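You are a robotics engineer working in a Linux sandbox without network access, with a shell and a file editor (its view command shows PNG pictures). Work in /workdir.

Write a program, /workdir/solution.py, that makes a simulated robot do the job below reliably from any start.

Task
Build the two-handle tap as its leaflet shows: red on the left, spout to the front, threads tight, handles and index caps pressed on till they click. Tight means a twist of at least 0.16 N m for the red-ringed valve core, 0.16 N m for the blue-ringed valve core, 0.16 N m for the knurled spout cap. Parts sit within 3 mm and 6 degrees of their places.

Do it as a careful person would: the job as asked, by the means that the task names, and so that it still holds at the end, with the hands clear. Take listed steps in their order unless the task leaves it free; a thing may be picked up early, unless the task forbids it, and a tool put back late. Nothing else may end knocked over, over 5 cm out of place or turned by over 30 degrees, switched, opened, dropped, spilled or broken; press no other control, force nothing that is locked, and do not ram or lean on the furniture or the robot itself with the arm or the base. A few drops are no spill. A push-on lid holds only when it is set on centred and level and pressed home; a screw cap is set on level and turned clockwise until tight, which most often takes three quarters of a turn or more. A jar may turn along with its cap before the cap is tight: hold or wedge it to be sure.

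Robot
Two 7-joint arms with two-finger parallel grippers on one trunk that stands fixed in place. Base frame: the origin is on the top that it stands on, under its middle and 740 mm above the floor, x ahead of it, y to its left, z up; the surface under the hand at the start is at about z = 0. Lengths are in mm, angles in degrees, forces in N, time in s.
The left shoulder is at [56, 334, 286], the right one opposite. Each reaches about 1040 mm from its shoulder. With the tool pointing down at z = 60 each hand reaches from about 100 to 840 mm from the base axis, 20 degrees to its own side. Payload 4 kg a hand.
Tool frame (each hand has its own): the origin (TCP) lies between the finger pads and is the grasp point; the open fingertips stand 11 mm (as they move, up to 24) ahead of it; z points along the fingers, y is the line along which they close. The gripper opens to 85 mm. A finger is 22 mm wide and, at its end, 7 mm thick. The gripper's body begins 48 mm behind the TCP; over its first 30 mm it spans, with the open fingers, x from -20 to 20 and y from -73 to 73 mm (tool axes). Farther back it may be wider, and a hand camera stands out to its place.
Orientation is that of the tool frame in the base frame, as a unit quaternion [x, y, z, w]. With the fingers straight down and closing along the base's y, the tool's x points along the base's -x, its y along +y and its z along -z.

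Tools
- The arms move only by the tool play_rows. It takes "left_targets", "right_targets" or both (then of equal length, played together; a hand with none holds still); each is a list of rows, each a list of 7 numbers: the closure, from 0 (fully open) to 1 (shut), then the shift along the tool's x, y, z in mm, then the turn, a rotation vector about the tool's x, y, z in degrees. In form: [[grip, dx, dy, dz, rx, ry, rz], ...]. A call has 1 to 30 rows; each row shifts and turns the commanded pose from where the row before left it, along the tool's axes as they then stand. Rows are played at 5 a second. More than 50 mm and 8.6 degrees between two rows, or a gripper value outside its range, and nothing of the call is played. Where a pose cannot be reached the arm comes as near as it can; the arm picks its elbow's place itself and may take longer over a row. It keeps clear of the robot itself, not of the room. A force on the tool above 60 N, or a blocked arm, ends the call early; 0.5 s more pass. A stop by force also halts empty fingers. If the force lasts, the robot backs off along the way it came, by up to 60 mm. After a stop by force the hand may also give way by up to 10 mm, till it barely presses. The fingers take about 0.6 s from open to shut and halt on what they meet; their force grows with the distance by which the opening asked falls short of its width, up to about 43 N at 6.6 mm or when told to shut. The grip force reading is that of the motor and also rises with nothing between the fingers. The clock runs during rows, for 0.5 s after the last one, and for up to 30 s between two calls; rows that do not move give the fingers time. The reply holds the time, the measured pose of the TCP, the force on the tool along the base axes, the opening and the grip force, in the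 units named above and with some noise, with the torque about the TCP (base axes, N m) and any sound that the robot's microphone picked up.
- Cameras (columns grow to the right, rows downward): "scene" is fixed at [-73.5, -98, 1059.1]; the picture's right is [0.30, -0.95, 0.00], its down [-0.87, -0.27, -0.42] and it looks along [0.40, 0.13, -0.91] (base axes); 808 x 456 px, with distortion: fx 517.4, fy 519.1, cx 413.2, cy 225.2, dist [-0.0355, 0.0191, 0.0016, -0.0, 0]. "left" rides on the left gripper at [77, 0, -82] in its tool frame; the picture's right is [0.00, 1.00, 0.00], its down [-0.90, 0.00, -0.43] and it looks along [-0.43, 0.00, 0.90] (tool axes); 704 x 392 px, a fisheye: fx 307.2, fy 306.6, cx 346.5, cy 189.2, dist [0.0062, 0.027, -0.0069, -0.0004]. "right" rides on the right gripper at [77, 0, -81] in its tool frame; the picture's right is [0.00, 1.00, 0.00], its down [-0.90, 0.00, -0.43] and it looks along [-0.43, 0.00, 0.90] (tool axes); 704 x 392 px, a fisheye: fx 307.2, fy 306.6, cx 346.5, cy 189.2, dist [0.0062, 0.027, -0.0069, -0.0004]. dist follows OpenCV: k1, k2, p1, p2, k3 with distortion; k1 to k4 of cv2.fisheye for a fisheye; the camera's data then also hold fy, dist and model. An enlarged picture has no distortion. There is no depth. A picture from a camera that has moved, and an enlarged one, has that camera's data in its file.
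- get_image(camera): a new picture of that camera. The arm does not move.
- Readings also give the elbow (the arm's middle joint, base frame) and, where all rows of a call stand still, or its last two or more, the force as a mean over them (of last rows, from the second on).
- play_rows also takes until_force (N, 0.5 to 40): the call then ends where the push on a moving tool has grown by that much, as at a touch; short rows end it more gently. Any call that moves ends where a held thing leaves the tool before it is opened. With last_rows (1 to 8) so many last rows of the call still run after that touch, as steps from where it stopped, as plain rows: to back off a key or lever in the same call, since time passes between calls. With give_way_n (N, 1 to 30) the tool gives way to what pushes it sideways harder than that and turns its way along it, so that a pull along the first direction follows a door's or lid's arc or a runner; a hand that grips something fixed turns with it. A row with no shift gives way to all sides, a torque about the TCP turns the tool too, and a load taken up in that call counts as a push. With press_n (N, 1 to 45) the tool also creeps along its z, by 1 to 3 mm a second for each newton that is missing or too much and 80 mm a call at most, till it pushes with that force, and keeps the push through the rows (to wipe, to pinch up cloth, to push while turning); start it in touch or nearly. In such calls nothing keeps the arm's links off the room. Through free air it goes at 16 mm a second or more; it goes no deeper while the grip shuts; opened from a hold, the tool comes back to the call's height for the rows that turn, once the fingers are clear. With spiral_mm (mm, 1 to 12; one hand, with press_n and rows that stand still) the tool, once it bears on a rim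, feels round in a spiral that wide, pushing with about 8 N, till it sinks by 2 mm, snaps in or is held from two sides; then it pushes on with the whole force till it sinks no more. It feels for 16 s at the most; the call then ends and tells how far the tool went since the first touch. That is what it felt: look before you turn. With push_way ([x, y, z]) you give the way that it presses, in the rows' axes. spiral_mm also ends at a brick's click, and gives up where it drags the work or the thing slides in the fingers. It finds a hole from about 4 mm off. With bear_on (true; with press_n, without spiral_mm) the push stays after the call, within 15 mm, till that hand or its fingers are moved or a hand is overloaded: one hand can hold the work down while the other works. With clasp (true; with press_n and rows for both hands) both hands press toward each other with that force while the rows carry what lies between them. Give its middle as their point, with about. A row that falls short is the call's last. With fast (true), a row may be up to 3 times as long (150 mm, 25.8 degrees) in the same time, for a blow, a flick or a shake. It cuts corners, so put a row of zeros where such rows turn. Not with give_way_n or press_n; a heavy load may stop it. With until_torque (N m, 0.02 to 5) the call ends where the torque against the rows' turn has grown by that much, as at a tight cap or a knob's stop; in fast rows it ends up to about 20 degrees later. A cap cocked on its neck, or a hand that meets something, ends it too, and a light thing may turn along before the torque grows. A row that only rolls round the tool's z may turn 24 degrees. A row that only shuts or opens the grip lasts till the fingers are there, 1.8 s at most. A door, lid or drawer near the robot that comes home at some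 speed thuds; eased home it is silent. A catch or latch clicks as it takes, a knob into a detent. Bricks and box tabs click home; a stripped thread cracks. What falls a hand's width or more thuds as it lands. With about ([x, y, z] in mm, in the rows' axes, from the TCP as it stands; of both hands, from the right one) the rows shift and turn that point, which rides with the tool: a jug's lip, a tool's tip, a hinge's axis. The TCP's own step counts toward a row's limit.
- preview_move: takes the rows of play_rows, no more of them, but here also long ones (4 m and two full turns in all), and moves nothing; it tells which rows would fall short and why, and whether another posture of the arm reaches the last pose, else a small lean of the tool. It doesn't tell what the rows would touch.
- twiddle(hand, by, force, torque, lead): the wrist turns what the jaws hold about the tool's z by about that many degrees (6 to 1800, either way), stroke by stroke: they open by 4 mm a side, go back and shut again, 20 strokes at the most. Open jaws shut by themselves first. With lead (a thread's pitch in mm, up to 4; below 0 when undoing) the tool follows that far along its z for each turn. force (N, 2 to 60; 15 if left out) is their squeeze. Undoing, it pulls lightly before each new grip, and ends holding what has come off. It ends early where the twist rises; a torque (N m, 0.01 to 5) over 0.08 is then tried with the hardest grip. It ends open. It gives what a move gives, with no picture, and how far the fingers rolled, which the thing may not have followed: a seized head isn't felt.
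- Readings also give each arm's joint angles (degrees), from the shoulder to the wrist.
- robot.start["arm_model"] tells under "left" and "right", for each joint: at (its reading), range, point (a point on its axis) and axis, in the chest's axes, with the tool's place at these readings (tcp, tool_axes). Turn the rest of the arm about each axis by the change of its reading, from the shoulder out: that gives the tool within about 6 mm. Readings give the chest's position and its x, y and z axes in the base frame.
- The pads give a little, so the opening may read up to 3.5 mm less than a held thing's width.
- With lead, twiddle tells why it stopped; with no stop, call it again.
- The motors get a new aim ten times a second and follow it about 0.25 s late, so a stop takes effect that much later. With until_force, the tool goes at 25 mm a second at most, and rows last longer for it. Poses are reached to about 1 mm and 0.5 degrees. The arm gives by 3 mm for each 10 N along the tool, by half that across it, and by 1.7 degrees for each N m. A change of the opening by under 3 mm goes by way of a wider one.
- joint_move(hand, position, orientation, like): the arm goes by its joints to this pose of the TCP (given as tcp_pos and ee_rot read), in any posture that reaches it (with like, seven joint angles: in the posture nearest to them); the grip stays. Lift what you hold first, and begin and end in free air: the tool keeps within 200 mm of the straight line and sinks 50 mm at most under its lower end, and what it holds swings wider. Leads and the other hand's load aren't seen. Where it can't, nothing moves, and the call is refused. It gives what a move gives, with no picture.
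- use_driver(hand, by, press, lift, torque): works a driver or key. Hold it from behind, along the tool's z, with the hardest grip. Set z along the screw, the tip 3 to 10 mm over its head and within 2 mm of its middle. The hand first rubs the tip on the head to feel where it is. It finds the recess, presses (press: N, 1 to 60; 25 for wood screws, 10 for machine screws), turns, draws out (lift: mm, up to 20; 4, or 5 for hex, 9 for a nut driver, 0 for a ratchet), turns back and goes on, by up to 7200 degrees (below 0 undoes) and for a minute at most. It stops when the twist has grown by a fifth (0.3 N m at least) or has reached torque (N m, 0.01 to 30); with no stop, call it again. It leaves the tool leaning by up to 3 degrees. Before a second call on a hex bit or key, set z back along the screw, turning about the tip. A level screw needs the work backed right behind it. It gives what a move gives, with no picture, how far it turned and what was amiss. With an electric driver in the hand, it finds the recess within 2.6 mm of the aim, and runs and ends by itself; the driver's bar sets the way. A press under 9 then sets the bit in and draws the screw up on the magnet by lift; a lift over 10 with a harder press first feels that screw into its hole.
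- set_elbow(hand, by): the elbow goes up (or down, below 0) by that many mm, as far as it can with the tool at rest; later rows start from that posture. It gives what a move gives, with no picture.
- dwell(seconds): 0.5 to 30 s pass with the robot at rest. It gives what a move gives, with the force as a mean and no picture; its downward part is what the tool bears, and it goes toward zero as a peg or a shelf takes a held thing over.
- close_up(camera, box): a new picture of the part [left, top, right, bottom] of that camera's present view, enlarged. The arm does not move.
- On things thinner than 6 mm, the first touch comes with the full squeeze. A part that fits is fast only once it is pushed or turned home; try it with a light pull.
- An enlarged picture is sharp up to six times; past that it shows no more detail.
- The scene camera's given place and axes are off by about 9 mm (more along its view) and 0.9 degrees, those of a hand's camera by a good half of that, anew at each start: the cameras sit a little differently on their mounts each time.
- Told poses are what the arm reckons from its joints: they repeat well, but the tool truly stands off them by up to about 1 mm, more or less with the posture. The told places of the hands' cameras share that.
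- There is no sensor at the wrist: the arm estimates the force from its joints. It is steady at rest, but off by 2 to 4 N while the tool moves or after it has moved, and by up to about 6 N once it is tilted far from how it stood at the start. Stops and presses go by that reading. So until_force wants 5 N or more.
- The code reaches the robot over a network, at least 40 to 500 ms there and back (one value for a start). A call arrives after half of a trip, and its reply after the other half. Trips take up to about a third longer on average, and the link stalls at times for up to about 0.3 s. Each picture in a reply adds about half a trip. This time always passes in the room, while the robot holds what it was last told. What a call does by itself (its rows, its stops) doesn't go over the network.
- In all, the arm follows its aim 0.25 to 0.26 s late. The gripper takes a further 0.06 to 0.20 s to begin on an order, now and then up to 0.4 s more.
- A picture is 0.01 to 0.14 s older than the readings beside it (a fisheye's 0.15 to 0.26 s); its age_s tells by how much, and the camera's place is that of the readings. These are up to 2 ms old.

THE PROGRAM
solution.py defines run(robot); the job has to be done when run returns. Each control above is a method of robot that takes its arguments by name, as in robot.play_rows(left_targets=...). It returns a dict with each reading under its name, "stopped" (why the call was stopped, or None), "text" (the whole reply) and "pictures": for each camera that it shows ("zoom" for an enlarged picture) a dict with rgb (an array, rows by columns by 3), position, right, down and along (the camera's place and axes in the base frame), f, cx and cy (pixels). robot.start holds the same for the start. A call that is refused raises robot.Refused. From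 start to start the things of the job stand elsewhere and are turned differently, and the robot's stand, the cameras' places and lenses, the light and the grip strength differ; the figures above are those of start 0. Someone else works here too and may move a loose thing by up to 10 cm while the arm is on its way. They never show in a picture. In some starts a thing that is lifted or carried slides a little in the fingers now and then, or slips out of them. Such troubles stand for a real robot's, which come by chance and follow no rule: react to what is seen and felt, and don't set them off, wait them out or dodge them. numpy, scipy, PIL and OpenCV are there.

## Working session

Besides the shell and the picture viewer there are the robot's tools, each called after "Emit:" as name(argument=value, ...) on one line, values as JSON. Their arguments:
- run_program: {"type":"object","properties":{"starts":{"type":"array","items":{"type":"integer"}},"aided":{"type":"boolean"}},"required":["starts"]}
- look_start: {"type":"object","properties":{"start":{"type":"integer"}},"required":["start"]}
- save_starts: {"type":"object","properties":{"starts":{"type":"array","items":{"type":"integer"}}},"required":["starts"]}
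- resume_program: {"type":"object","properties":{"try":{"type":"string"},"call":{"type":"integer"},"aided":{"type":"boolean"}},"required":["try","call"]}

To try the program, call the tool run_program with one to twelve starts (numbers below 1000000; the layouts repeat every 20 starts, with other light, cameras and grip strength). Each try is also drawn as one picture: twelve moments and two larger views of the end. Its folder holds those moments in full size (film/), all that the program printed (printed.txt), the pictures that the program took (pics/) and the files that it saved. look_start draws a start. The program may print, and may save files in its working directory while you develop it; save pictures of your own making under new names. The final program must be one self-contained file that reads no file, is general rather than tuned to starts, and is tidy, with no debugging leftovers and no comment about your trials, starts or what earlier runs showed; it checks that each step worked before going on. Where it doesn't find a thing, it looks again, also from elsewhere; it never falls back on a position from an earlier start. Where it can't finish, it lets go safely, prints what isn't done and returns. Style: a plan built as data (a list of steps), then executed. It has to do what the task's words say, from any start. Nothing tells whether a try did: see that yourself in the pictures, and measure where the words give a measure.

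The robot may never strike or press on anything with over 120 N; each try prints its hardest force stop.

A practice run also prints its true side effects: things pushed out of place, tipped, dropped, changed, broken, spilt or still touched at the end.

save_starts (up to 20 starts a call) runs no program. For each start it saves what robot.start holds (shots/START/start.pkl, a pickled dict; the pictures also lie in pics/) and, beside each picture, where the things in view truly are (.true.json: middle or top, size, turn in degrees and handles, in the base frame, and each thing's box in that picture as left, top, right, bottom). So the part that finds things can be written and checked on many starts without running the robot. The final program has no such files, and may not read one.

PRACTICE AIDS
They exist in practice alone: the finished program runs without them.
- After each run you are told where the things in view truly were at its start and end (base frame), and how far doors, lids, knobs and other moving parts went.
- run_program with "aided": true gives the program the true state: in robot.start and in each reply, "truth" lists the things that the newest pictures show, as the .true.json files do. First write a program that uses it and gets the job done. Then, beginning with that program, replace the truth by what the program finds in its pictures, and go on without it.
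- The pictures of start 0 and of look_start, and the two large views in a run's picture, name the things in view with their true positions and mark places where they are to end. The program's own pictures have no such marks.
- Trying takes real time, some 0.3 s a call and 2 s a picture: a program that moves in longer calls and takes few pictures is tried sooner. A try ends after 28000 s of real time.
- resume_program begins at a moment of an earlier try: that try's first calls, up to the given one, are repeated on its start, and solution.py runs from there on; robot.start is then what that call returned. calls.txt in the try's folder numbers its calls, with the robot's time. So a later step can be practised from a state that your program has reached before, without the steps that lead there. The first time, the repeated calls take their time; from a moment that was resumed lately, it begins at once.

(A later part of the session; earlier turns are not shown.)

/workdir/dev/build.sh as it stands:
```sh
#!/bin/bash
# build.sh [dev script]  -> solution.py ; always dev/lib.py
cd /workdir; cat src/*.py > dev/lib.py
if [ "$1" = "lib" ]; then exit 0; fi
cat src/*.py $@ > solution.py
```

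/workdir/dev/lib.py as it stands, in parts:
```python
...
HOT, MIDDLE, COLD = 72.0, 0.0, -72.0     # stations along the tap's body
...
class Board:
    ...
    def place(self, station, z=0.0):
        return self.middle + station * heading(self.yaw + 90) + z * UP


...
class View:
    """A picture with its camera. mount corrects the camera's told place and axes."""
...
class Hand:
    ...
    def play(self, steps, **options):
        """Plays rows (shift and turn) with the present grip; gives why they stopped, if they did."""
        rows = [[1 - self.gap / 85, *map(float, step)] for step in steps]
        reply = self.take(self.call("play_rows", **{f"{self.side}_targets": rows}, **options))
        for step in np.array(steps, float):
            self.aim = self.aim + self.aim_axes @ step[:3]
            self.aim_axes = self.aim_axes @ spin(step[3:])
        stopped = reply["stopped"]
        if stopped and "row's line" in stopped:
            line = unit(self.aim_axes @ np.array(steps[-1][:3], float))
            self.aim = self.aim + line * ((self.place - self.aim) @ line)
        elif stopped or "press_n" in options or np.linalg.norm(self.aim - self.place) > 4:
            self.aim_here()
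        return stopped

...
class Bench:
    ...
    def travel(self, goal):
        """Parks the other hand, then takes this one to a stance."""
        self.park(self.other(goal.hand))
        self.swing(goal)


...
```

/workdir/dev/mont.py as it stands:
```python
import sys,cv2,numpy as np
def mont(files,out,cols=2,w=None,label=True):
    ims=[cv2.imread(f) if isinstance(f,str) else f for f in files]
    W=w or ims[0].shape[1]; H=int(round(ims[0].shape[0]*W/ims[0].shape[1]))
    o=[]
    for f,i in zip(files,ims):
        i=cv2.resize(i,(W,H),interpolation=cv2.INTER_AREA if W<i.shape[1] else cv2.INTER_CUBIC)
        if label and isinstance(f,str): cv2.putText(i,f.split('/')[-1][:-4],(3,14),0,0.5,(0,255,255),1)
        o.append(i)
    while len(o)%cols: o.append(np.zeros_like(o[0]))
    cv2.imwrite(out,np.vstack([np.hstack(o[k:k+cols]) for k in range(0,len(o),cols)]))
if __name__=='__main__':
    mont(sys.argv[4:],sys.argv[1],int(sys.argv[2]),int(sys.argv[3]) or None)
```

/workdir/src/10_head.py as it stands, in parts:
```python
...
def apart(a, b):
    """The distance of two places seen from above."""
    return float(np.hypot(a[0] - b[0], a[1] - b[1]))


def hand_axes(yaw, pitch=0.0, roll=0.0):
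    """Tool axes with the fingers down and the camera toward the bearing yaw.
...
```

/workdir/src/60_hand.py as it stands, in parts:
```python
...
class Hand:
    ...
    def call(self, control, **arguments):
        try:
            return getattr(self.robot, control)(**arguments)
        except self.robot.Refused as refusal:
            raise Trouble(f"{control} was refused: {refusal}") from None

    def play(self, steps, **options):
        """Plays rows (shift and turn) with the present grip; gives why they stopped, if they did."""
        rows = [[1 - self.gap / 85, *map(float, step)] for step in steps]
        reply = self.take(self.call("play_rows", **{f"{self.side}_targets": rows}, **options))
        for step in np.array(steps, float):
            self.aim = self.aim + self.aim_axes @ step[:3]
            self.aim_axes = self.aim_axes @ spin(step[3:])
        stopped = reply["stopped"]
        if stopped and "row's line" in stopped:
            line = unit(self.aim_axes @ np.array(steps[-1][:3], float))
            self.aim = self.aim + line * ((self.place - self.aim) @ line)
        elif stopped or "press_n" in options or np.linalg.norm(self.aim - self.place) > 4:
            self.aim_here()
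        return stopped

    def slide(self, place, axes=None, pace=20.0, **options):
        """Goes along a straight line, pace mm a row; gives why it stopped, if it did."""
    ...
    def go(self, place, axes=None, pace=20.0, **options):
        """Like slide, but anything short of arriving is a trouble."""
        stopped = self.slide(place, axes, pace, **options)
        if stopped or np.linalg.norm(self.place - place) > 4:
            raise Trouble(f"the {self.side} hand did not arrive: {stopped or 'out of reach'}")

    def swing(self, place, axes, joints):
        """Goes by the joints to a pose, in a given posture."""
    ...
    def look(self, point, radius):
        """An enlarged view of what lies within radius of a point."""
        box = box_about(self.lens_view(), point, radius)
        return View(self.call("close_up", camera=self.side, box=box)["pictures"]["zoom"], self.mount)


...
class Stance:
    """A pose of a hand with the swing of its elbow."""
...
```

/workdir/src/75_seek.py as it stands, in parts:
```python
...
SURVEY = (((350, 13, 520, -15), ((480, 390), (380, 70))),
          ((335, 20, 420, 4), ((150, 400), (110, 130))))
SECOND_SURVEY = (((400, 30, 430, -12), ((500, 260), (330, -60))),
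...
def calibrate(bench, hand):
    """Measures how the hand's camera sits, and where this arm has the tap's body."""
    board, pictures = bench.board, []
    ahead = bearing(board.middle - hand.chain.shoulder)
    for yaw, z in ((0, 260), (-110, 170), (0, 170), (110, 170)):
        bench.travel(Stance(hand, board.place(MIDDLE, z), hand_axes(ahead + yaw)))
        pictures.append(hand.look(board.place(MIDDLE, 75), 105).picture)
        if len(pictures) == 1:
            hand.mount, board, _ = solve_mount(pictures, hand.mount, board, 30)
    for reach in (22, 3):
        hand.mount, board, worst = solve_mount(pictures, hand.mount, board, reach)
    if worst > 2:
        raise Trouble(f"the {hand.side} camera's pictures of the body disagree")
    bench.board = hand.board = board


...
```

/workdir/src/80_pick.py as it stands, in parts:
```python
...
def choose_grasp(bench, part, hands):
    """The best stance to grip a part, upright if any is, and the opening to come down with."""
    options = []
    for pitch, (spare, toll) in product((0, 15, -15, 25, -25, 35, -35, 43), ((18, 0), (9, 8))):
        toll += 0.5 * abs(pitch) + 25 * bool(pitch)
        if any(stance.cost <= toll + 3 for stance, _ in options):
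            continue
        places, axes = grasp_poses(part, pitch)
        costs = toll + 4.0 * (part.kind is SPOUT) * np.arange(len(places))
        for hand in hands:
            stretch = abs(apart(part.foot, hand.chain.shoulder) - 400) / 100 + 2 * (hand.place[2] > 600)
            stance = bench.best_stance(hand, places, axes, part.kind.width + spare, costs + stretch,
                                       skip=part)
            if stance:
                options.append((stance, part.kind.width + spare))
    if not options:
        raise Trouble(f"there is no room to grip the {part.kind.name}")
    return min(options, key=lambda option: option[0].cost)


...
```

Emit:
run_program(starts=[0], aided=true)

```text
start 0: the program crashed; ended at 446 s after 112 calls; force stops 0; side effects: none; picture: runs/011_start0/film.png
truly, at the start (base frame, mm): valve seat middle [195.0, 223.0, 7.0], turned 28.0 degrees; chrome shroud middle [295.0, 173.0, 22.0], turned -102.0 degrees; valve seat middle [397.0, -365.0, 7.0], turned 7.0 degrees; chrome shroud middle [340.0, -359.0, 22.0], turned -21.0 degrees; slide ring middle [445.0, 195.0, 10.0], turned -85.0 degrees; swivel spout middle [441.0, -204.0, 40.0], turned 2.0 degrees; red-ringed valve core middle [284.0, 275.0, 23.0], turned -145.0 degrees; red-ringed cross handle middle [477.0, 278.0, 12.0], turned -92.0 degrees; red index cap middle [179.0, 286.0, 8.0], turned -51.0 degrees; blue-ringed valve core middle [268.0, -101.0, 23.0], turned -110.0 degrees; blue-ringed cross handle middle [367.0, -263.0, 12.0], turned -96.0 degrees; blue index cap middle [246.0, -360.0, 8.0], turned -115.0 degrees; knurled spout cap middle [349.0, 245.0, 10.0], turned -82.0 degrees; two-handle tap leaflet middle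 [598.0, 2.0, 133.0], turned -89.0 degrees; ring rest middle [445.0, 195.0, 4.0], turned -85.0 degrees
truly, at the end (base frame, mm): valve seat middle [355.0, 72.0, 51.0], turned -10.0 degrees; chrome shroud middle [356.0, 72.0, 66.0], turned -117.0 degrees; valve seat middle [355.0, -72.0, 51.0], turned 54.0 degrees; chrome shroud middle [340.0, -359.0, 22.0], turned -21.0 degrees; slide ring middle [445.0, 195.0, 10.0], turned -85.0 degrees; swivel spout middle [441.0, -204.0, 40.0], turned 2.0 degrees; red-ringed valve core middle [355.0, 72.0, 81.0], turned -24.0 degrees; red-ringed cross handle middle [477.0, 278.0, 12.0], turned -92.0 degrees; red index cap middle [179.0, 286.0, 8.0], turned -51.0 degrees; blue-ringed valve core middle [355.0, -72.0, 81.0], turned -110.0 degrees; blue-ringed cross handle middle [367.0, -263.0, 12.0], turned -96.0 degrees; blue index cap middle [246.0, -360.0, 8.0], turned -115.0 degrees; knurled spout cap middle [349.0, 245.0, 10.0], turned -82.0 degrees; ring rest middle [445.0, 195.0, 4.0], turned -85.0 degrees; two-handle tap leaflet middle [598.0, 2.0, 133.0], turned -89.0 degrees
Traceback (most recent call last):
  File "solution.py", line 1255, in run
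    lift(h,190);h.set_gap(85)
    ~~~~^^^^^^^
  File "solution.py", line 1136, in lift
    hand.go(Stance(hand, hand.aim, hand.aim_axes).backed_to(z).place)
    ~~~~~~~^^^^^^^^^^^^^^^^^^^^^^^^^^^^^^^^^^^^^^^^^^^^^^^^^^^^^^^^^^
  File "solution.py", line 819, in go
    raise Trouble(f"the {self.side} hand did not arrive: {stopped or 'out of reach'}")
<run_path>.Trouble: the right hand did not arrive: out of reach
```

```bash
cd /workdir
grep -v "joint_move\|close_up" runs/011_start0/log.txt | cut -c1-420 | sed 's/_targets//; s/ q\[[^]]*\]//; s/0\.0, 0\.0, 0\.0\]/]/' | tail -n +1 | head -120
```

```text
0.7967159748077393 Board(middle=array([363.,  -3.,   0.]), yaw=0.0) Room(low=array([ -58., -450.]), high=array([750., 532.]), leaflet=array([512.,  -4.,   0.]), leaflet_yaw=0)
[-4.16 -1.07 -7.13  0.21 -0.4  -0.37] Board(middle=array([356.52,  -1.25,   0.  ]), yaw=np.float64(-0.1512441758615818))
[-0.66  1.39  2.32 -0.15 -0.35 -0.07] Board(middle=array([356.64,   0.13,   0.  ]), yaw=np.float64(-0.6456390158386386))
red index cap [181.86 284.09   0.  ] 0 1.0
red-ringed valve core [284.26 273.93   0.  ] 0 0.99
blue-ringed valve core [270.23 -97.98   0.  ] 0 0.98
blue index cap [ 248.33 -356.43    0.  ] 0 0.98
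red-ringed cross handle [477.93 277.92   0.  ] -2 0.96
blue-ringed cross handle [ 368.88 -261.55    0.  ] -6 0.96
slide ring [445.37 194.9    7.  ] 4 1.0
valve seat [195.74 223.45   0.  ] 0 1.0
valve seat [ 397.44 -364.43    0.  ] 0 1.0
knurled spout cap [351.79 244.88   0.  ] 0 1.0
swivel spout [ 442.38 -144.84    0.  ] 271 0.99
chrome shroud [301.63 173.92   0.  ] 0 0.98
chrome shroud [ 340.59 -357.89    0.  ] 0 0.63
===== valve seat 18.350527476
valve seat score 1.00 quality 0.94 at [196.83 223.4    0.  ] yaw 0.0
grasp right [196.83 223.4   29.89] yaw 105 tilt 0 swivel 0 cost 1.7 gap 39.6
  #33 play_rows right right=1x[0.53, 0.0, 0.0, 0.0, ] -> t107.2 p[195.6, 223.0, 140.2] F[-0.6, 2.0, 0.2] Tz-0.04 o39.2 g0.1
  #35 play_rows right right=5x[0.53, 0.0, -0.0, 16.82, ] -> t110.1 p[196.4, 223.2, 56.0] F[-0.2, 2.0, 0.7] Tz-0.06 o39.2 g0.1
  #36 play_rows right right=6x[0.53, 0.0, -0.0, 4.33, ] until_force=9 -> t112.1 p[196.9, 223.4, 30.0] F[-2.2, 2.0, -1.1] Tz-0.01 o39.2 g0.0
  #37 play_rows right right=1x[1.0, 0.0, 0.0, 0.0, ] -> t113.6 p[196.9, 223.6, 30.4] F[-3.4, 1.9, 0.1] Tz0.05 o20.7 g42.1
  #38 play_rows right right=6x[1.0, 0.0, 0.0, -18.35, ] -> t115.7 p[196.8, 223.0, 140.4] F[0.3, 1.4, -0.5] Tz-0.14 o20.7 g42.6
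in hand: expected [-0.14 -0.   30.4 ] seen [ 1.93  1.19 29.2 ] axis [ -0.51  -0.09 -57.3 ] quality 0.80
   TRUTH valve seat [358.0, 73.0, 157.0] yaw -1.0 tilt 0 [150.0, 164.0] {}
  #41 play_rows right right=4x[1.0, -0.0, -0.0, 18.9, ] -> t120.0 p[357.6, 72.2, 104.4] F[-1.0, 1.5, -1.3] Tz-0.14 o20.7 g42.9
  #42 play_rows right right=3x[1.0, 0.0, 0.0, 2.83, ] until_force=8 -> t121.4 p[356.6, 72.2, 97.9] F[-3.0, -0.2, 4.0] Tz-0.1 o20.7 g42.8
   foot z 67.4998917464151 None
   TRUTH valve seat [356.0, 73.0, 75.0] yaw -1.0 tilt 0 [68.0, 82.0] {}
  #43 play_rows right right=1x[0.63, 0.0, 0.0, 0.0, ] -> t123.1 p[356.3, 72.0, 97.6] F[-0.9, 1.7, -0.2] Tz-0.08 o31.6 g0.0
  #44 play_rows right right=5x[0.63, 0.0, 0.0, -18.82, ] -> t125.0 p[358.1, 72.5, 190.8] F[-1.4, 1.5, 0.8] Tz-0.05 o31.6 g0.1
  #45 play_rows right right=1x[0.0, 0.0, 0.0, 0.0, ] -> t126.6 p[358.1, 72.4, 190.0] F[-2.0, 1.4, 0.9] Tz-0.05 o85.1 g0.1
   TRUTH valve seat [355.0, 72.0, 51.0] yaw -10.0 tilt 0 [44.0, 58.0] {}
===== valve seat 18.773285915
valve seat score 1.00 quality 0.94 at [ 398.38 -365.41    0.  ] yaw 0.0
grasp right [ 398.38 -365.41   29.89] yaw 15 tilt 0 swivel 0 cost 0.6 gap 39.6
  #49 play_rows right right=1x[0.53, 0.0, 0.0, 0.0, ] -> t133.2 p[397.7, -364.6, 140.2] F[-0.5, 1.6, 0.1] Tz-0.05 o39.5 g0.0
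  #51 play_rows right right=5x[0.53, 0.0, -0.0, 16.82, ] -> t136.2 p[398.5, -365.7, 55.3] F[-0.5, 1.0, 1.2] Tz-0.06 o39.5 g0.1
  #52 play_rows right right=6x[0.53, 0.0, -0.0, 4.33, ] until_force=9 -> t138.2 p[397.7, -365.8, 30.2] F[-0.9, 1.8, -0.3] Tz-0.17 o39.5 g0.1
  #53 play_rows right right=1x[1.0, 0.0, 0.0, 0.0, ] -> t139.7 p[398.7, -365.3, 30.0] F[-0.6, 1.6, -0.3] Tz-0.06 o21.3 g43.2
  #54 play_rows right right=6x[1.0, 0.0, 0.0, -18.35, ] -> t141.7 p[397.7, -364.9, 141.2] F[0.4, 2.1, 0.2] Tz-0.08 o21.3 g42.5
in hand: expected [-0.44 -0.   30.  ] seen [ 0.03  1.39 28.75] axis [ -0.98   0.26 -57.29] quality 0.84
   TRUTH valve seat [355.0, -73.0, 157.0] yaw 52.0 tilt 0 [150.0, 164.0] {}
  #57 play_rows right right=4x[1.0, 0.01, 0.01, 19.0, ] -> t147.1 p[356.2, -71.4, 103.6] F[-1.9, 0.5, 1.8] Tz0.04 o21.3 g42.5
  #58 play_rows right right=3x[1.0, -0.01, -0.01, 2.83, ] until_force=8 -> t148.5 p[355.9, -71.3, 95.4] F[-2.0, 3.2, 0.3] Tz-0.25 o21.3 g42.8
   foot z 65.40050964194465 None
   TRUTH valve seat [355.0, -73.0, 72.0] yaw 52.0 tilt 0 [65.0, 79.0] {}
  #59 play_rows right right=1x[0.63, 0.0, 0.0, 0.0, ] -> t149.8 p[356.0, -71.3, 95.5] F[-1.8, 3.2, 0.2] Tz-0.28 o31.9 g0.2
  #60 play_rows right right=5x[0.63, -0.0, -0.0, -18.9, ] -> t151.7 p[355.3, -71.6, 190.3] F[-1.9, 0.4, 0.3] Tz-0.01 o31.9 g0.0
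  #61 play_rows right right=1x[0.0, 0.0, 0.0, 0.0, ] -> t153.3 p[355.5, -71.5, 190.7] F[-1.6, 0.6, 0.5] Tz-0.08 o85.1 g0.1
   TRUTH valve seat [355.0, -72.0, 51.0] yaw 54.0 tilt 0 [44.0, 58.0] {}
===== red-ringed valve core 19.142902293
red-ringed valve core score 0.99 quality 0.81 at [286.02 274.45   0.  ] yaw 0.0
grasp right [286.02 274.45  35.54] yaw 90 tilt 0 swivel 0 cost 2.5 gap 48.5
  #65 play_rows right right=1x[0.43, 0.0, 0.0, 0.0, ] -> t159.6 p[284.6, 274.0, 140.1] F[0.5, 1.6, 0.6] Tz0.02 o48.4 g0.0
  #67 play_rows right right=3x[0.43, 0.0, -0.0, 15.82, ] -> t162.2 p[286.4, 274.7, 92.5] F[-0.8, 0.4, 0.5] Tz0.01 o48.4 g0.0
  #68 play_rows right right=12x[0.43, 0.0, -0.0, 4.75, ] until_force=9 -> t165.4 p[286.0, 274.8, 34.6] F[-1.3, 1.7, 0.7] Tz-0.05 o48.4 g0.1
  #69 play_rows right right=1x[1.0, 0.0, 0.0, 0.0, ] -> t167.2 p[285.8, 274.8, 34.8] F[-2.4, 1.4, 1.1] Tz0.01 o30.5 g42.5
  #70 play_rows right right=6x[1.0, 0.0, 0.0, -17.41, ] -> t169.2 p[286.0, 274.4, 139.4] F[-0.2, 1.2, -2.0] Tz-0.26 o30.5 g42.7
in hand: expected [-0.3  0.  34.8] seen [ 0.28  0.74 34.72] axis [  0.36  -0.08 -57.3 ] quality 0.65
   TRUTH red-ringed valve core [357.0, 72.0, 167.0] yaw -161.0 tilt 1 [144.0, 190.0] {}
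  #73 play_rows right right=4x[1.0, -0.0, -0.0, 17.8, ] -> t174.1 p[357.6, 72.7, 108.3] F[-1.4, 2.1, -0.6] Tz-0.29 o30.5 g42.9
  #74 play_rows right right=6x[1.0, 0.0, 0.0, 2.83, ] until_force=8 -> t176.1 p[356.3, 72.6, 101.8] F[-2.2, 2.2, -1.4] Tz-0.03 o30.5 g42.9 stopped in row 5 (right hand): the force on the tool changed by as much as was asked; the commanded pose now lies on the row's line, as far along as the tool got
   foot z 67.00037564342303 stopped in row 5 (right hand): the force on the tool changed by as much as was asked; the commanded pose now lies on the row's line, as far along as the tool got
   TRUTH red-ringed valve core [356.0, 72.0, 90.0] yaw -161.0 tilt 1 [67.0, 113.0] {}
  #75 twiddle right by=1500 force=25 torque=0.3 lead=2.0 -> t241.8 p[355.2, 71.8, 99.2] F[-1.1, 1.6, -1.0] Tz-0.03 o45.1 g0.1 fingers rolled: 940.0 strokes: 6
   foot z 64.40037564342303
   TRUTH red-ringed valve core [355.0, 72.0, 82.0] yaw -27.0 tilt 0 [60.0, 105.0] {}
  #76 twiddle right by=1500 force=25 torque=0.3 lead=2.0 -> t283.1 p[354.9, 72.6, 98.1] F[0.4, 1.8, 0.2] Tz-0.03 o45.1 g0.1 fingers rolled: 322.0 strokes: 4 stopped: the twist at the wrist rose to the torque asked for
   foot z 63.300375643423024
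   TRUTH red-ringed valve core [355.0, 72.0, 81.0] yaw -24.0 tilt 0 [58.0, 104.0] {}
  #77 play_rows right right=1x[0.52, 0.0, 0.0, 0.0, ] -> t284.3 p[354.9, 72.5, 98.1] F[0.4, 1.7, 0.0] Tz-0.08 o41.2 g0.0
  #78 play_rows right right=5x[0.52, 0.0, 0.0, -18.38, ] -> t286.2 p[355.1, 71.9, 190.0] F[-0.3, 1.9, -0.8] Tz-0.16 o41.2 g0.2
  #79 play_rows right right=1x[0.0, 0.0, 0.0, 0.0, ] -> t287.6 p[355.3, 72.1, 190.5] F[-0.4, 1.3, -0.6] Tz-0.11 o85.1 g0.1
   TRUTH red-ringed valve core [355.0, 72.0, 81.0] yaw -24.0 tilt 0 [58.0, 104.0] {}
===== blue-ringed valve core 19.629139573
blue-ringed valve core score 0.89 quality 0.80 at [ 269.07 -101.24    0.  ] yaw 0.0
grasp right [ 269.07 -101.24   35.54] yaw -15 tilt 0 swivel 0 cost 1.1 gap 48.5
  #83 play_rows right right=1x[0.43, 0.0, 0.0, 0.0, ] -> t294.7 p[270.4, -98.0, 140.1] F[0.1, 2.5, 0.8] Tz-0.07 o48.4 g0.0
  #85 play_rows right right=3x[0.43, 0.0, 0.0, 15.82, ] -> t297.2 p[268.5, -101.4, 91.9] F[-1.9, 2.0, 0.1] Tz0.09 o48.4 g0.1
  #86 play_rows right right=12x[0.43, 0.0, 0.0, 4.75, ] until_force=9 -> t300.5 p[269.2, -100.7, 34.9] F[-0.9, 1.0, 0.8] Tz-0.35 o48.4 g0.2
  #87 play_rows right right=1x[1.0, 0.0, 0.0, 0.0, ] -> t302.4 p[269.1, -100.9, 34.9] F[-1.1, 1.4, 1.8] Tz-0.35 o30.0 g42.5
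  #88 play_rows right right=6x[1.0, -0.0, -0.0, -17.41, ] -> t304.5 p[269.2, -101.2, 139.8] F[-1.0, 1.5, -1.7] Tz-0.33 o30.0 g42.8
in hand: expected [-0.01  0.   34.9 ] seen [-0.89 -0.51 33.78] axis [  1.54  -0.02 -57.28] quality 0.64
   TRUTH blue-ringed valve core [354.0, -71.0, 168.0] yaw -111.0 tilt 0 [145.0, 190.0] {}
  #91 play_rows right right=4x[1.0, 0.01, -0.0, 17.78, ] -> t308.6 p[355.3, -71.9, 109.1] F[-0.4, 2.3, 0.8] Tz-0.16 o30.0 g42.7
  #92 play_rows right right=6x[1.0, -0.01, 0.0, 2.83, ] until_force=8 -> t310.7 p[356.3, -72.3, 97.6] F[0.8, 0.7, 2.2] Tz0.04 o30.0 g42.5 stopped in row 6 (right hand): the force on the tool changed by as much as was asked; the commanded pose now lies on the row's line, as far along as the tool got
   foot z 62.70009144760968 stopped in row 6 (right hand): the force on the tool changed by as much as was asked; the commanded pose now lies on the row's line, as far along as the tool got
   TRUTH blue-ringed valve core [355.0, -72.0, 85.0] yaw -111.0 tilt 0 [63.0, 108.0] {}
  #93 twiddle right by=1500 force=25 torque=0.3 lead=2.0 -> t375.3 p[354.7, -72.1, 93.7] F[0.2, 0.8, -1.2] Tz-0.06 o45.1 g0.1 fingers rolled: 880.0 strokes: 6
   foot z 58.80009144760969
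   TRUTH blue-ringed valve core [355.0, -72.0, 82.0] yaw 89.0 tilt 0 [59.0, 104.0] {}
  #94 twiddle right by=1500 force=25 torque=0.3 lead=2.0 -> t412.8 p[355.0, -71.9, 93.4] F[-0.8, 2.7, 0.2] Tz-0.04 o45.1 g0.0 fingers rolled: 193.0 strokes: 4 stopped: the twist at the wrist rose to the torque asked for
   foot z 58.50009144760969
   TRUTH blue-ringed valve core [355.0, -72.0, 81.0] yaw -110.0 tilt 0 [58.0, 104.0] {}
  #95 play_rows right right=1x[0.52, 0.0, 0.0, 0.0, ] -> t414.1 p[355.0, -71.9, 93.4] F[-0.9, 2.7, 0.3] Tz-0.04 o40.0 g0.1
  #96 play_rows right right=5x[0.52, -0.0, -0.0, -19.32, ] -> t415.9 p[355.8, -71.3, 190.0] F[-1.3, 2.3, 0.1] Tz-0.19 o40.0 g0.0
  #97 play_rows right right=1x[0.0, 0.0, 0.0, 0.0, ] -> t417.6 p[355.9, -71.4, 189.5] F[-0.8, 2.1, 0.0] Tz-0.17 o85.1 g0.2
   TRUTH blue-ringed valve core [355.0, -72.0, 81.0] yaw -110.0 tilt 0 [58.0, 104.0] {}
===== chrome shroud 20.190437542
chrome shroud score 0.66 quality 0.72 at [296.26 172.92   0.  ] yaw 0.0
grasp right [296.26 172.92  38.42] yaw 45 tilt 0 swivel 0 cost 1.6 gap 58.0
  #101 play_rows right right=1x[0.32, 0.0, 0.0, 0.0, ] -> t423.4 p[301.2, 173.9, 139.8] F[-1.2, 0.4, 0.5] Tz0.02 o58.5 g0.2
  #103 play_rows right right=3x[0.32, 0.0, -0.0, 15.19, ] -> t426.0 p[296.3, 172.9, 93.7] F[-0.5, 0.7, 1.1] Tz-0.11 o58.5 g0.0
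  #104 play_rows right right=12x[0.32, 0.0, -0.0, 4.67, ] until_force=9 -> t429.3 p[295.9, 172.5, 37.8] F[-1.7, 1.4, -0.8] Tz-0.06 o58.5 g0.0
  #105 play_rows right right=1x[1.0, 0.0, 0.0, 0.0, ] -> t431.2 p[295.8, 172.7, 38.3] F[-1.9, 1.9, 0.1] Tz-0.07 o39.2 g42.8
  #106 play_rows right right=6x[1.0, 0.0, 0.0, -16.93, ] -> t433.3 p[296.3, 172.5, 139.6] F[-1.2, 1.5, -0.8] Tz-0.16 o39.2 g42.7
in hand: expected [ 0.45  0.   38.3 ] seen [-0.59 -0.58 39.9 ] axis [  0.33  -0.11 -57.3 ] quality 0.73
   TRUTH chrome shroud [356.0, 72.0, 164.0] yaw -117.0 tilt 0 [142.0, 186.0] {}
  #109 play_rows right right=2x[1.0, 0.03, -0.06, 16.35, ] -> t436.8 p[357.0, 72.0, 147.0] F[-0.4, 1.1, 0.8] Tz-0.14 o39.2 g42.3
  #110 play_rows right right=23x[1.0, -0.0, 0.01, 3.0, ] until_force=8 -> t442.2 p[356.4, 72.5, 82.3] F[-3.4, 1.4, 6.6] Tz-0.21 o39.2 g42.7
   foot z 44.00045463026582 None
   TRUTH chrome shroud [356.0, 72.0, 66.0] yaw -117.0 tilt 0 [44.0, 88.0] {}
  #111 play_rows right right=1x[0.41, 0.0, 0.0, 0.0, ] -> t443.9 p[356.4, 72.5, 82.2] F[-0.1, 1.3, -0.6] Tz-0.06 o50.4 g0.1
  #112 play_rows right right=6x[0.41, 0.0, 0.0, -17.95, ] -> t445.9 p[356.6, 71.4, 186.1] F[-0.9, 2.2, 0.1] Tz-0.21 o50.4 g0.1
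```

View /workdir/dev/a.png

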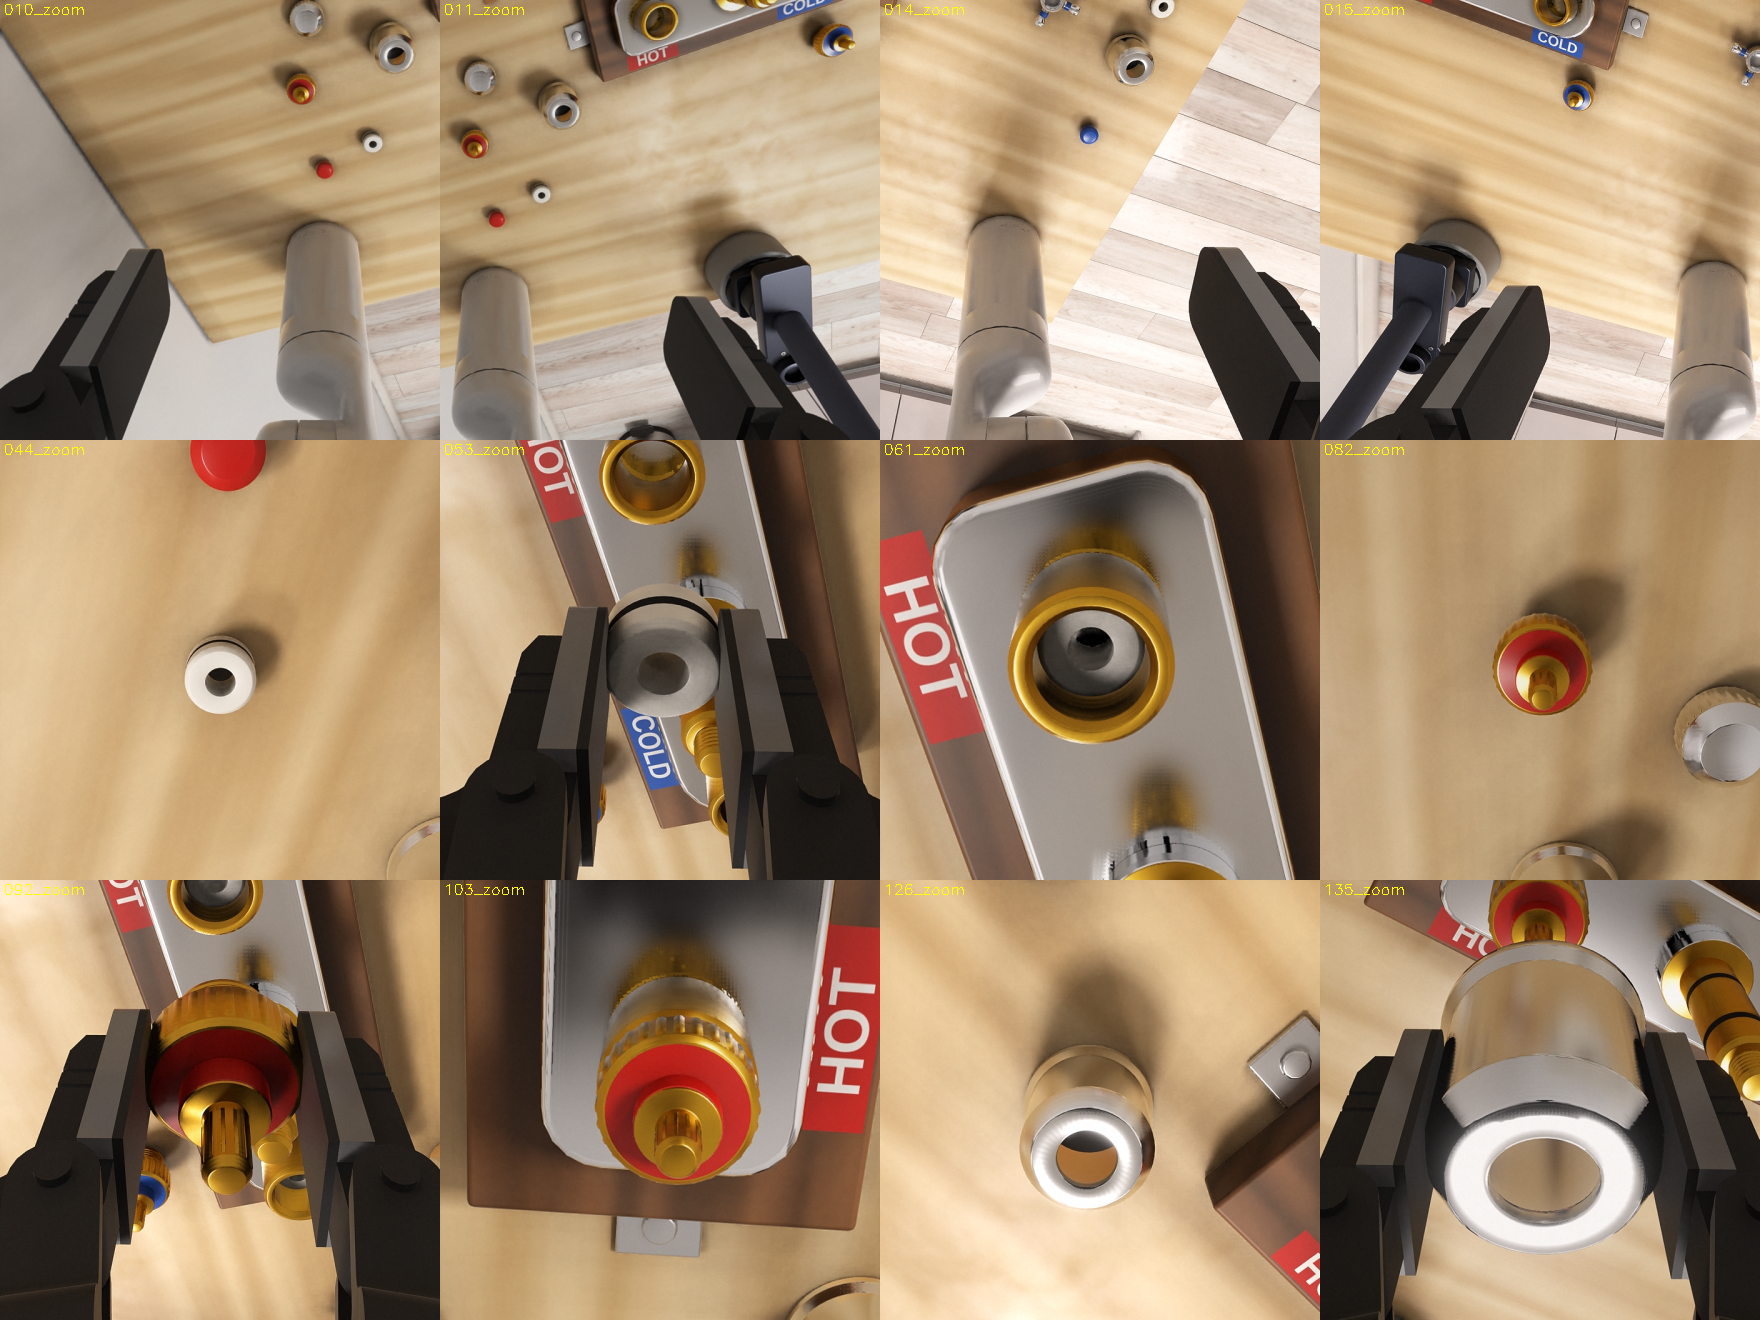

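```bash
cd /workdir && python - <<'EOF'
s=open('src/60_hand.py').read()
s=s.replace('''        elif stopped or "press_n" in options or np.linalg.norm(self.aim - self.place) > 4:''','''        elif stopped or "press_n" in options:''')
s=s.replace('''        stopped = self.slide(place, axes, pace, **options)
        if stopped or''','''        stopped = self.slide(place, axes, pace, **options)
        if not stopped and np.linalg.norm(self.place - place) > 2.5:
            self.aim = self.place.copy()
            stopped = self.slide(place, axes, pace, **options)
        if stopped or''')
s=s.replace('''        return View(self.call("close_up", camera=self.side, box=box)["pictures"]["zoom"], self.mount)
''','''        picture = self.call("close_up", camera=self.side, box=box)["pictures"]["zoom"]
        told = View(picture)
        self.axes = told.axes @ self.camera_axes.T
        self.place = told.origin - self.axes @ self.camera_place
        return View(picture, self.mount)
''')
open('src/60_hand.py','w').write(s)
s=open('src/75_seek.py').read()
s=s.replace('''    for yaw, z in ((0, 260), (-110, 170), (0, 170), (110, 170)):
        bench.travel(Stance(hand, board.place(MIDDLE, z), hand_axes(ahead + yaw)))''','''    for station, z, yaw in ((MIDDLE, 260, ahead), (MIDDLE, 170, ahead + 120 * hand.outward),
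                            (HOT, 170, board.yaw), (COLD, 170, board.yaw),
                            (MIDDLE, 170, ahead - 110 * hand.outward)):
        bench.travel(Stance(hand, board.place(station, z), hand_axes(yaw)))''')
s=s.replace("((150, 400), (110, 130))","((170, 400), (130, 130))")
open('src/75_seek.py','w').write(s)
s=open('src/80_pick.py').read()
s=s.replace("abs(apart(part.foot, hand.chain.shoulder) - 400) / 100 + 2 * (hand.place[2] > 600)","max(apart(part.foot, hand.chain.shoulder) - 450, 0) / 30 + 2 * (hand.place[2] > 600)")
open('src/80_pick.py','w').write(s)
EOF
cat > dev/log.py <<'EOF'
import time, re
LOG=open('log.txt','w')
np.set_printoptions(suppress=True,linewidth=200,precision=1)
def log(*a):
    print(*a,file=LOG,flush=True)
def short(v): return ','.join(f'{x:.1f}'.rstrip('0').rstrip('.').replace('-0','0') if abs(x)<0.05 else f'{x:.1f}' for x in v)
class Logged:
    def __init__(s,robot):
        s.r=robot;s.start=robot.start;s.Refused=robot.Refused;s.n=0;s.truth=robot.start.get('truth');s.pics=0
    def __getattr__(s,name):
        def f(**k):
            s.n+=1
            h=k.get('hand') or k.get('camera') or ('left' if 'left_targets' in k else 'right')
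            d=[(f'{len(b)}x[{short(b[-1][:4])}]' if a.endswith('targets') else f'{a}={b}') for a,b in k.items() if a not in('orientation','hand','like','position','camera','box')]
            try: r=getattr(s.r,name)(**k)
            except s.Refused as e: s.n-=1;log('  #',name,h,k,'REFUSED',e);raise
            s.truth=r.get('truth')
            extra=[l for l in r['text'].split('\n') if not re.match(r'(left|right)(_| joints)|chest|t:|.*times; it has|taken',l)]
            extra=[re.sub(r'; the commanded pose now lies.*| \((left|right) hand\)','',e).replace('the force on the tool changed by as much as was asked','TOUCH') for e in extra]
            st=f"t{r['t']:.0f} p[{short(r[h+'_tcp_pos'])}] F[{short(r[h+'_contact_force'])}] T{r[h+'_wrist_torque'][2]} o{r[h+'_opening']}" if 't' in r and h+'_tcp_pos' in r else ''
            if name=='joint_move': st+=f" q{np.round(r[h+'_joint angles']).astype(int).tolist()}".replace(', ',',')
            if name=='close_up': st+=f'pic{s.pics}';s.pics+=1
            log('  #%d'%s.n,{'play_rows':'rows','joint_move':'jm','close_up':'cu'}.get(name,name),h[0],*d,'>',st,*extra)
            return r
        return f
EOF
dev/build.sh dev/log.py dev/t_first.py
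```

```text
(no output)
```

Emit:
run_program(starts=[0], aided=true)

```text
start 0: the program crashed; ended at 563 s after 171 calls; force stops 0; side effects: none; picture: runs/012_start0/film.png
truly, at the start (base frame, mm): valve seat middle [195.0, 223.0, 7.0], turned 28.0 degrees; chrome shroud middle [295.0, 173.0, 22.0], turned -102.0 degrees; valve seat middle [397.0, -365.0, 7.0], turned 7.0 degrees; chrome shroud middle [340.0, -359.0, 22.0], turned -21.0 degrees; slide ring middle [445.0, 195.0, 10.0], turned -85.0 degrees; swivel spout middle [441.0, -204.0, 40.0], turned 2.0 degrees; red-ringed valve core middle [284.0, 275.0, 23.0], turned -145.0 degrees; red-ringed cross handle middle [477.0, 278.0, 12.0], turned -92.0 degrees; red index cap middle [179.0, 286.0, 8.0], turned -51.0 degrees; blue-ringed valve core middle [268.0, -101.0, 23.0], turned -110.0 degrees; blue-ringed cross handle middle [367.0, -263.0, 12.0], turned -96.0 degrees; blue index cap middle [246.0, -360.0, 8.0], turned -115.0 degrees; knurled spout cap middle [349.0, 245.0, 10.0], turned -82.0 degrees; two-handle tap leaflet middle [598.0, 2.0, 133.0], turned -89.0 degrees; ring rest middle [445.0, 195.0, 4.0], turned -85.0 degrees
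truly, at the end (base frame, mm): valve seat middle [356.0, 72.0, 51.0], turned -17.0 degrees; chrome shroud middle [356.0, 72.0, 66.0], turned -162.0 degrees; valve seat middle [355.0, -71.0, 51.0], turned 54.0 degrees; chrome shroud middle [356.0, -72.0, 66.0], turned 24.0 degrees; slide ring middle [355.0, 0.0, 55.0], turned -165.0 degrees; swivel spout middle [305.0, 0.0, 98.0], turned -91.0 degrees; red-ringed valve core middle [355.0, 72.0, 81.0], turned -165.0 degrees; red-ringed cross handle middle [477.0, 278.0, 12.0], turned -92.0 degrees; red index cap middle [179.0, 286.0, 8.0], turned -51.0 degrees; blue-ringed valve core middle [355.0, -72.0, 81.0], turned -110.0 degrees; blue-ringed cross handle middle [367.0, -263.0, 12.0], turned -96.0 degrees; blue index cap middle [246.0, -360.0, 8.0], turned -115.0 degrees; knurled spout cap middle [349.0, 245.0, 10.0], turned -82.0 degrees; ring rest middle [445.0, 195.0, 4.0], turned -85.0 degrees; two-handle tap leaflet middle [598.0, 2.0, 133.0], turned -89.0 degrees
Traceback (most recent call last):
  File "solution.py", line 1250, in run
    h=pick(b,part)
  File "solution.py", line 1157, in pick
    raise Trouble(f"the {kind.name} is not where it was")
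<run_path>.Trouble: the knurled spout cap is not where it was
```

```bash
cd /workdir; L=runs/012_start0/log.txt; grep -n "Board" $L | cut -c1-200; grep "in hand\|score\|foot z\|twiddle" $L | cut -c1-170; sed -n '/===== slide/,$p' $L | cut -c1-200;  F=($(ls runs/012_start0/pics/*zoom.png)); python dev/mont.py dev/a.png 4 440 ${F[@]: -8}
```

```text
13:0.7921465635299683 Board(middle=array([363.,  -3.,   0.]), yaw=0.0) Room(low=array([ -58., -450.]), high=array([750., 532.]), leaflet=array([512.,  -4.,   0.]), leaflet_yaw=0)
25:[-4.6 -0.7 -7.3  0.3 -0.3 -0.4] Board(middle=array([356.5,  -1.3,   0. ]), yaw=np.float64(-0.10568634905907852))
37:[-1.2  1.   2.2 -0.3 -0.2 -0.7] Board(middle=array([356.7,   0.3,   0. ]), yaw=np.float64(-0.009965679230523314))
valve seat score 1.00 quality 0.94 at [196.8 223.5   0. ] yaw 0.0
in hand: expected [ 0.5 -0.  30.3] seen [ 0.4  0.7 29.8] axis [ -0.8  -0.2 -57.3] quality 0.82
   foot z 67.19958503720439 None
valve seat score 1.00 quality 0.94 at [ 398.4 -365.4    0. ] yaw 0.0
in hand: expected [-0.3 -0.  30.3] seen [ 0.4  0.4 26.5] axis [  7.4  -0.1 -56.8] quality 0.51
   foot z 65.9995931588169 None
red-ringed valve core score 0.99 quality 0.87 at [285.8 274.4   0. ] yaw 0.0
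in hand: expected [-0.5  0.  35.3] seen [-1.1  0.6 34. ] axis [  1.7   0.2 -57.3] quality 0.56
   foot z 62.799614473969825 stopped in row 6 (right hand): the force on the tool changed by as much as was asked; the commanded pose now lies on the row's line, as far a
  #79 twiddle r by=1500 force=25 torque=0.3 lead=2.0 > t256 p[354.8,71.7,95.2] F[-0.5,0.8,-1.4] T-0.03 o45.1 fingers rolled: 940.0 strokes: 6
   foot z 59.899614473969834
  #80 twiddle r by=1500 force=25 torque=0.3 lead=2.0 > t283 p[355.1,72.2,94.7] F[-0.1,2.0,-0.1] T-0.04 o45.1 fingers rolled: 119.0 strokes: 3 stopped: the twist at the wr
   foot z 59.399614473969834
blue-ringed valve core score 0.89 quality 0.82 at [ 269. -101.    0.] yaw 0.0
in hand: expected [ 0.   0.  35.3] seen [ 1.2  0.2 32.5] axis [  1.3  -0.2 -57.3] quality 0.24
   foot z 62.50035102618095 stopped in row 6 (right hand): the force on the tool changed by as much as was asked; the commanded pose now lies on the row's line, as far al
  #97 twiddle r by=1500 force=25 torque=0.3 lead=2.0 > t374 p[355.3,-71.8,94.7] F[-1.1,0.8,0.1] T-0.14 o45.1 fingers rolled: 880.0 strokes: 6
   foot z 59.40035102618096
  #98 twiddle r by=1500 force=25 torque=0.3 lead=2.0 > t411 p[354.7,-71.6,93.7] F[-0.3,1.1,0.5] T-0.02 o45.1 fingers rolled: 193.0 strokes: 4 stopped: the twist at the wr
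   foot z 58.40035102618096
chrome shroud score 0.62 quality 0.77 at [295.8 171.2   0. ] yaw 0.0
in hand: expected [-0.1  0.  38.2] seen [-0.1 -0.3 37.2] axis [  0.6  -0.1 -57.3] quality 0.17
   foot z 44.300717519092615 stopped in row 24 (left hand): the force on the tool changed by as much as was asked; the commanded pose now lies on the row's line, as far a
chrome shroud score 0.94 quality 0.80 at [ 340.6 -358.6    0. ] yaw 0.0
in hand: expected [ 0.1  0.  38.2] seen [ 2.2 -0.2 38.3] axis [ -3.7  -0.  -57.2] quality 0.33
   foot z 44.000000000000014 stopped in row 23 (right hand): the force on the tool changed by as much as was asked; the commanded pose now lies on the row's line, as far 
slide ring score 1.00 quality 0.78 at [446.  193.8   7. ] yaw 4.5
in hand: expected [-0.1 -0.  21.8] seen [ 1.3 -0.5 19.9] axis [ -1.5  -0.  -57.3] quality 0.24
   foot z 55.49998339228982 None
swivel spout score 0.99 quality 0.59 at [ 440.5 -146.1    0. ] yaw 271.0
in hand: expected [-0.6 -0.  35.5] seen [ 1.4 -0.2 34.5] axis [ -0.5   0.  -57.3] quality 0.19
   foot z 119.90000143022769 stopped in row 3 (left hand): the force on the tool changed by as much as was asked; the commanded pose now lies on the row's line, as far al
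knurled spout cap score 0.99 quality 0.21 at [349.9 242.5   0. ] yaw 0.0
===== slide ring 28.919320805
  #137 jm r > t496 p[495.3,-237.3,649.7] F[0.5,0.9,1.6] T-0.18 o85.1 q[14,8,2,38,-1,103,0]
  #138 jm l > t500 p[445.5,194.6,140.1] F[2.0,-0.5,-2.8] T-0.05 o85.1 q[19,25,0,108,0,46,-5]
  #139 cu l > pic36
slide ring score 1.00 quality 0.78 at [446.  193.8   7. ] yaw 4.5
grasp left [446.  193.8  28.6] yaw -13 tilt 0 swivel 0 cost 0.0 gap 52.0
  #140 rows l 1x[0.4,0,0,0] > t503 p[445.8,194.5,140.3] F[-0.1,0.1,-2.8] T-0.09 o52.4
  #141 jm l > t504 p[446.4,193.7,140.4] F[-1.3,0,-1.3] T-0.01 o52.4 q[19,25,0,108,0,46,-6]
  #142 rows l 5x[0.4,0,0,18.9] > t506 p[445.5,194.1,45.1] F[-1.2,-1.4,-1.5] T-0.01 o52.4
  #143 rows l 4x[0.4,0,0,4.2] until_force=9 > t507 p[445.8,193.9,28.6] F[-0.3,1.0,-1.6] T0.02 o52.4
  #144 rows l 1x[1.0,0,0,0] > t509 p[446.0,193.8,28.8] F[-0.1,-1.2,-0.4] T0.01 o32.5
  #145 rows l 6x[1.0,0,0,-18.6] > t511 p[446.0,193.7,141.1] F[-3.0,-1.3,-2.0] T0.09 o32.5
  #146 jm l > t515 p[356.1,-0.9,179.7] F[-1.5,0.3,-1.9] T-0.02 o32.5 q[46,26,-2,98,1,56,44]
  #147 cu l > pic37
in hand: expected [-0.1 -0.  21.8] seen [ 1.3 -0.5 19.9] axis [ -1.5  -0.  -57.3] quality 0.24
   TRUTH slide ring [356.0, 1.0, 161.0] yaw -165.0 tilt 2 [158.0, 164.0] {}
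  #148 rows l 2x[1.0,0.1,0,19.9] > t517 p[356.5,-1.3,140.0] F[-0.1,-1.6,-1.2] T0.06 o32.5
  #149 rows l 22x[1.0,0,0,2.9] until_force=8 > t522 p[355.8,-1.3,77.3] F[-4.5,-1.9,0.2] T0.12 o32.5
   foot z 55.49998339228982 None
   TRUTH slide ring [356.0, 0.0, 58.0] yaw -165.0 tilt 2 [55.0, 61.0] {}
  #150 rows l 1x[0.5,0,0,0] > t523 p[356.7,-1.1,76.8] F[-1.0,0.1,-2.5] T0.03 o44.5
  #151 rows l 6x[0.5,0,0,-18.9] > t526 p[356.1,-1.1,189.9] F[0.5,-0.2,-2.0] T-0.17 o44.5
  #152 rows l 1x[0,0,0,0] > t527 p[356.0,-1.2,190.1] F[-1.2,0.3,-1.0] T-0.16 o85.1
  #153 cu l > pic38
   TRUTH slide ring [355.0, 0.0, 55.0] yaw -165.0 tilt 0 [52.0, 57.0] {}
===== swivel spout 29.492741451
  #154 jm l > t531 p[440.3,-145.5,139.4] F[-1.1,0.2,0.4] T-0.07 o85.1 q[51,49,-1,63,1,69,36]
  #155 cu l > pic39
swivel spout score 0.99 quality 0.59 at [ 440.5 -146.1    0. ] yaw 271.0
grasp left [ 440.5 -146.1   35.1] yaw -88 tilt 0 swivel 0 cost 9.3 gap 52.0
  #156 rows l 1x[0.4,0,0,0] > t533 p[440.4,-145.2,139.9] F[0.2,-1.9,-2.1] T-0.02 o52.4
  #157 jm l > t534 p[440.8,-146.1,139.8] F[-0.8,-0.8,-0.9] T0.02 o52.4 q[51,49,-1,62,1,69,36]
  #158 rows l 3x[0.4,0,0,15.0] > t536 p[441.1,-145.9,94.8] F[-0.8,-1.4,-3.6] T0.02 o52.4
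  #159 rows l 13x[0.4,0,0,4.6] until_force=9 > t539 p[440.4,-146.6,34.8] F[-0.4,-1.1,-2.2] T0.03 o52.4
  #160 rows l 1x[1.0,0,0,0] > t541 p[440.5,-146.6,35.5] F[0,-1.9,-3.4] T0.02 o33.9
  #161 rows l 6x[1.0,0,0,-17.5] > t543 p[439.9,-145.4,139.6] F[-1.4,-1.5,-4.6] T0.11 o33.9
  #162 jm l > t549 p[355.8,-1.3,180.5] F[0.6,-0.5,-5.2] T-0.05 o33.9 q[47,26,-1,98,0,56,132]
  #163 cu l > pic40
in hand: expected [-0.6 -0.  35.5] seen [ 1.4 -0.2 34.5] axis [ -0.5   0.  -57.3] quality 0.19
   TRUTH swivel spout [301.0, 0.0, 130.0] yaw -91.0 tilt 50 [46.0, 213.0] {}
  #164 rows l 2x[1.0,0.1,0,13.0] > t551 p[356.0,-2.0,155.1] F[0.9,-2.4,-0.1] T0.11 o33.9
  #165 rows l 22x[1.0,0,0,2.9] until_force=8 > t552 p[355.9,-1.4,155.4] F[0.5,-1.3,-1.6] T0.17 o33.9 stopped in row 3: TOUCH
   foot z 119.90000143022769 stopped in row 3 (left hand): the force on the tool changed by as much as was asked; the commanded pose now lies on the row's line, as far along as the tool got
   TRUTH swivel spout [305.0, 0.0, 98.0] yaw -91.0 tilt 58 [13.0, 183.0] {}
  #166 rows l 1x[0.5,0,0,0] > t554 p[356.0,-1.9,155.5] F[1.6,0.1,-1.6] T0.08 o44.5
  #167 rows l 2x[0.5,0,0,-17.3] > t555 p[356.2,-1.2,190.0] F[-0.5,0.6,-4.8] T0.04 o44.5
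  #168 rows l 1x[0,0,0,0] > t557 p[356.0,-0.9,189.8] F[-1.0,-1.4,-1.5] T0.06 o84.8
  #169 cu l > pic41
   TRUTH swivel spout [305.0, 0.0, 98.0] yaw -91.0 tilt 58 [13.0, 183.0] {}
===== knurled spout cap 30.116566321
  #170 jm l > t562 p[352.5,241.3,140.0] F[1.0,-0.3,-0.3] T-0.04 o84.8 q[18,15,2,126,-1,40,60]
  #171 cu l > pic42
knurled spout cap score 0.99 quality 0.21 at [349.9 242.5   0. ] yaw 0.0
```

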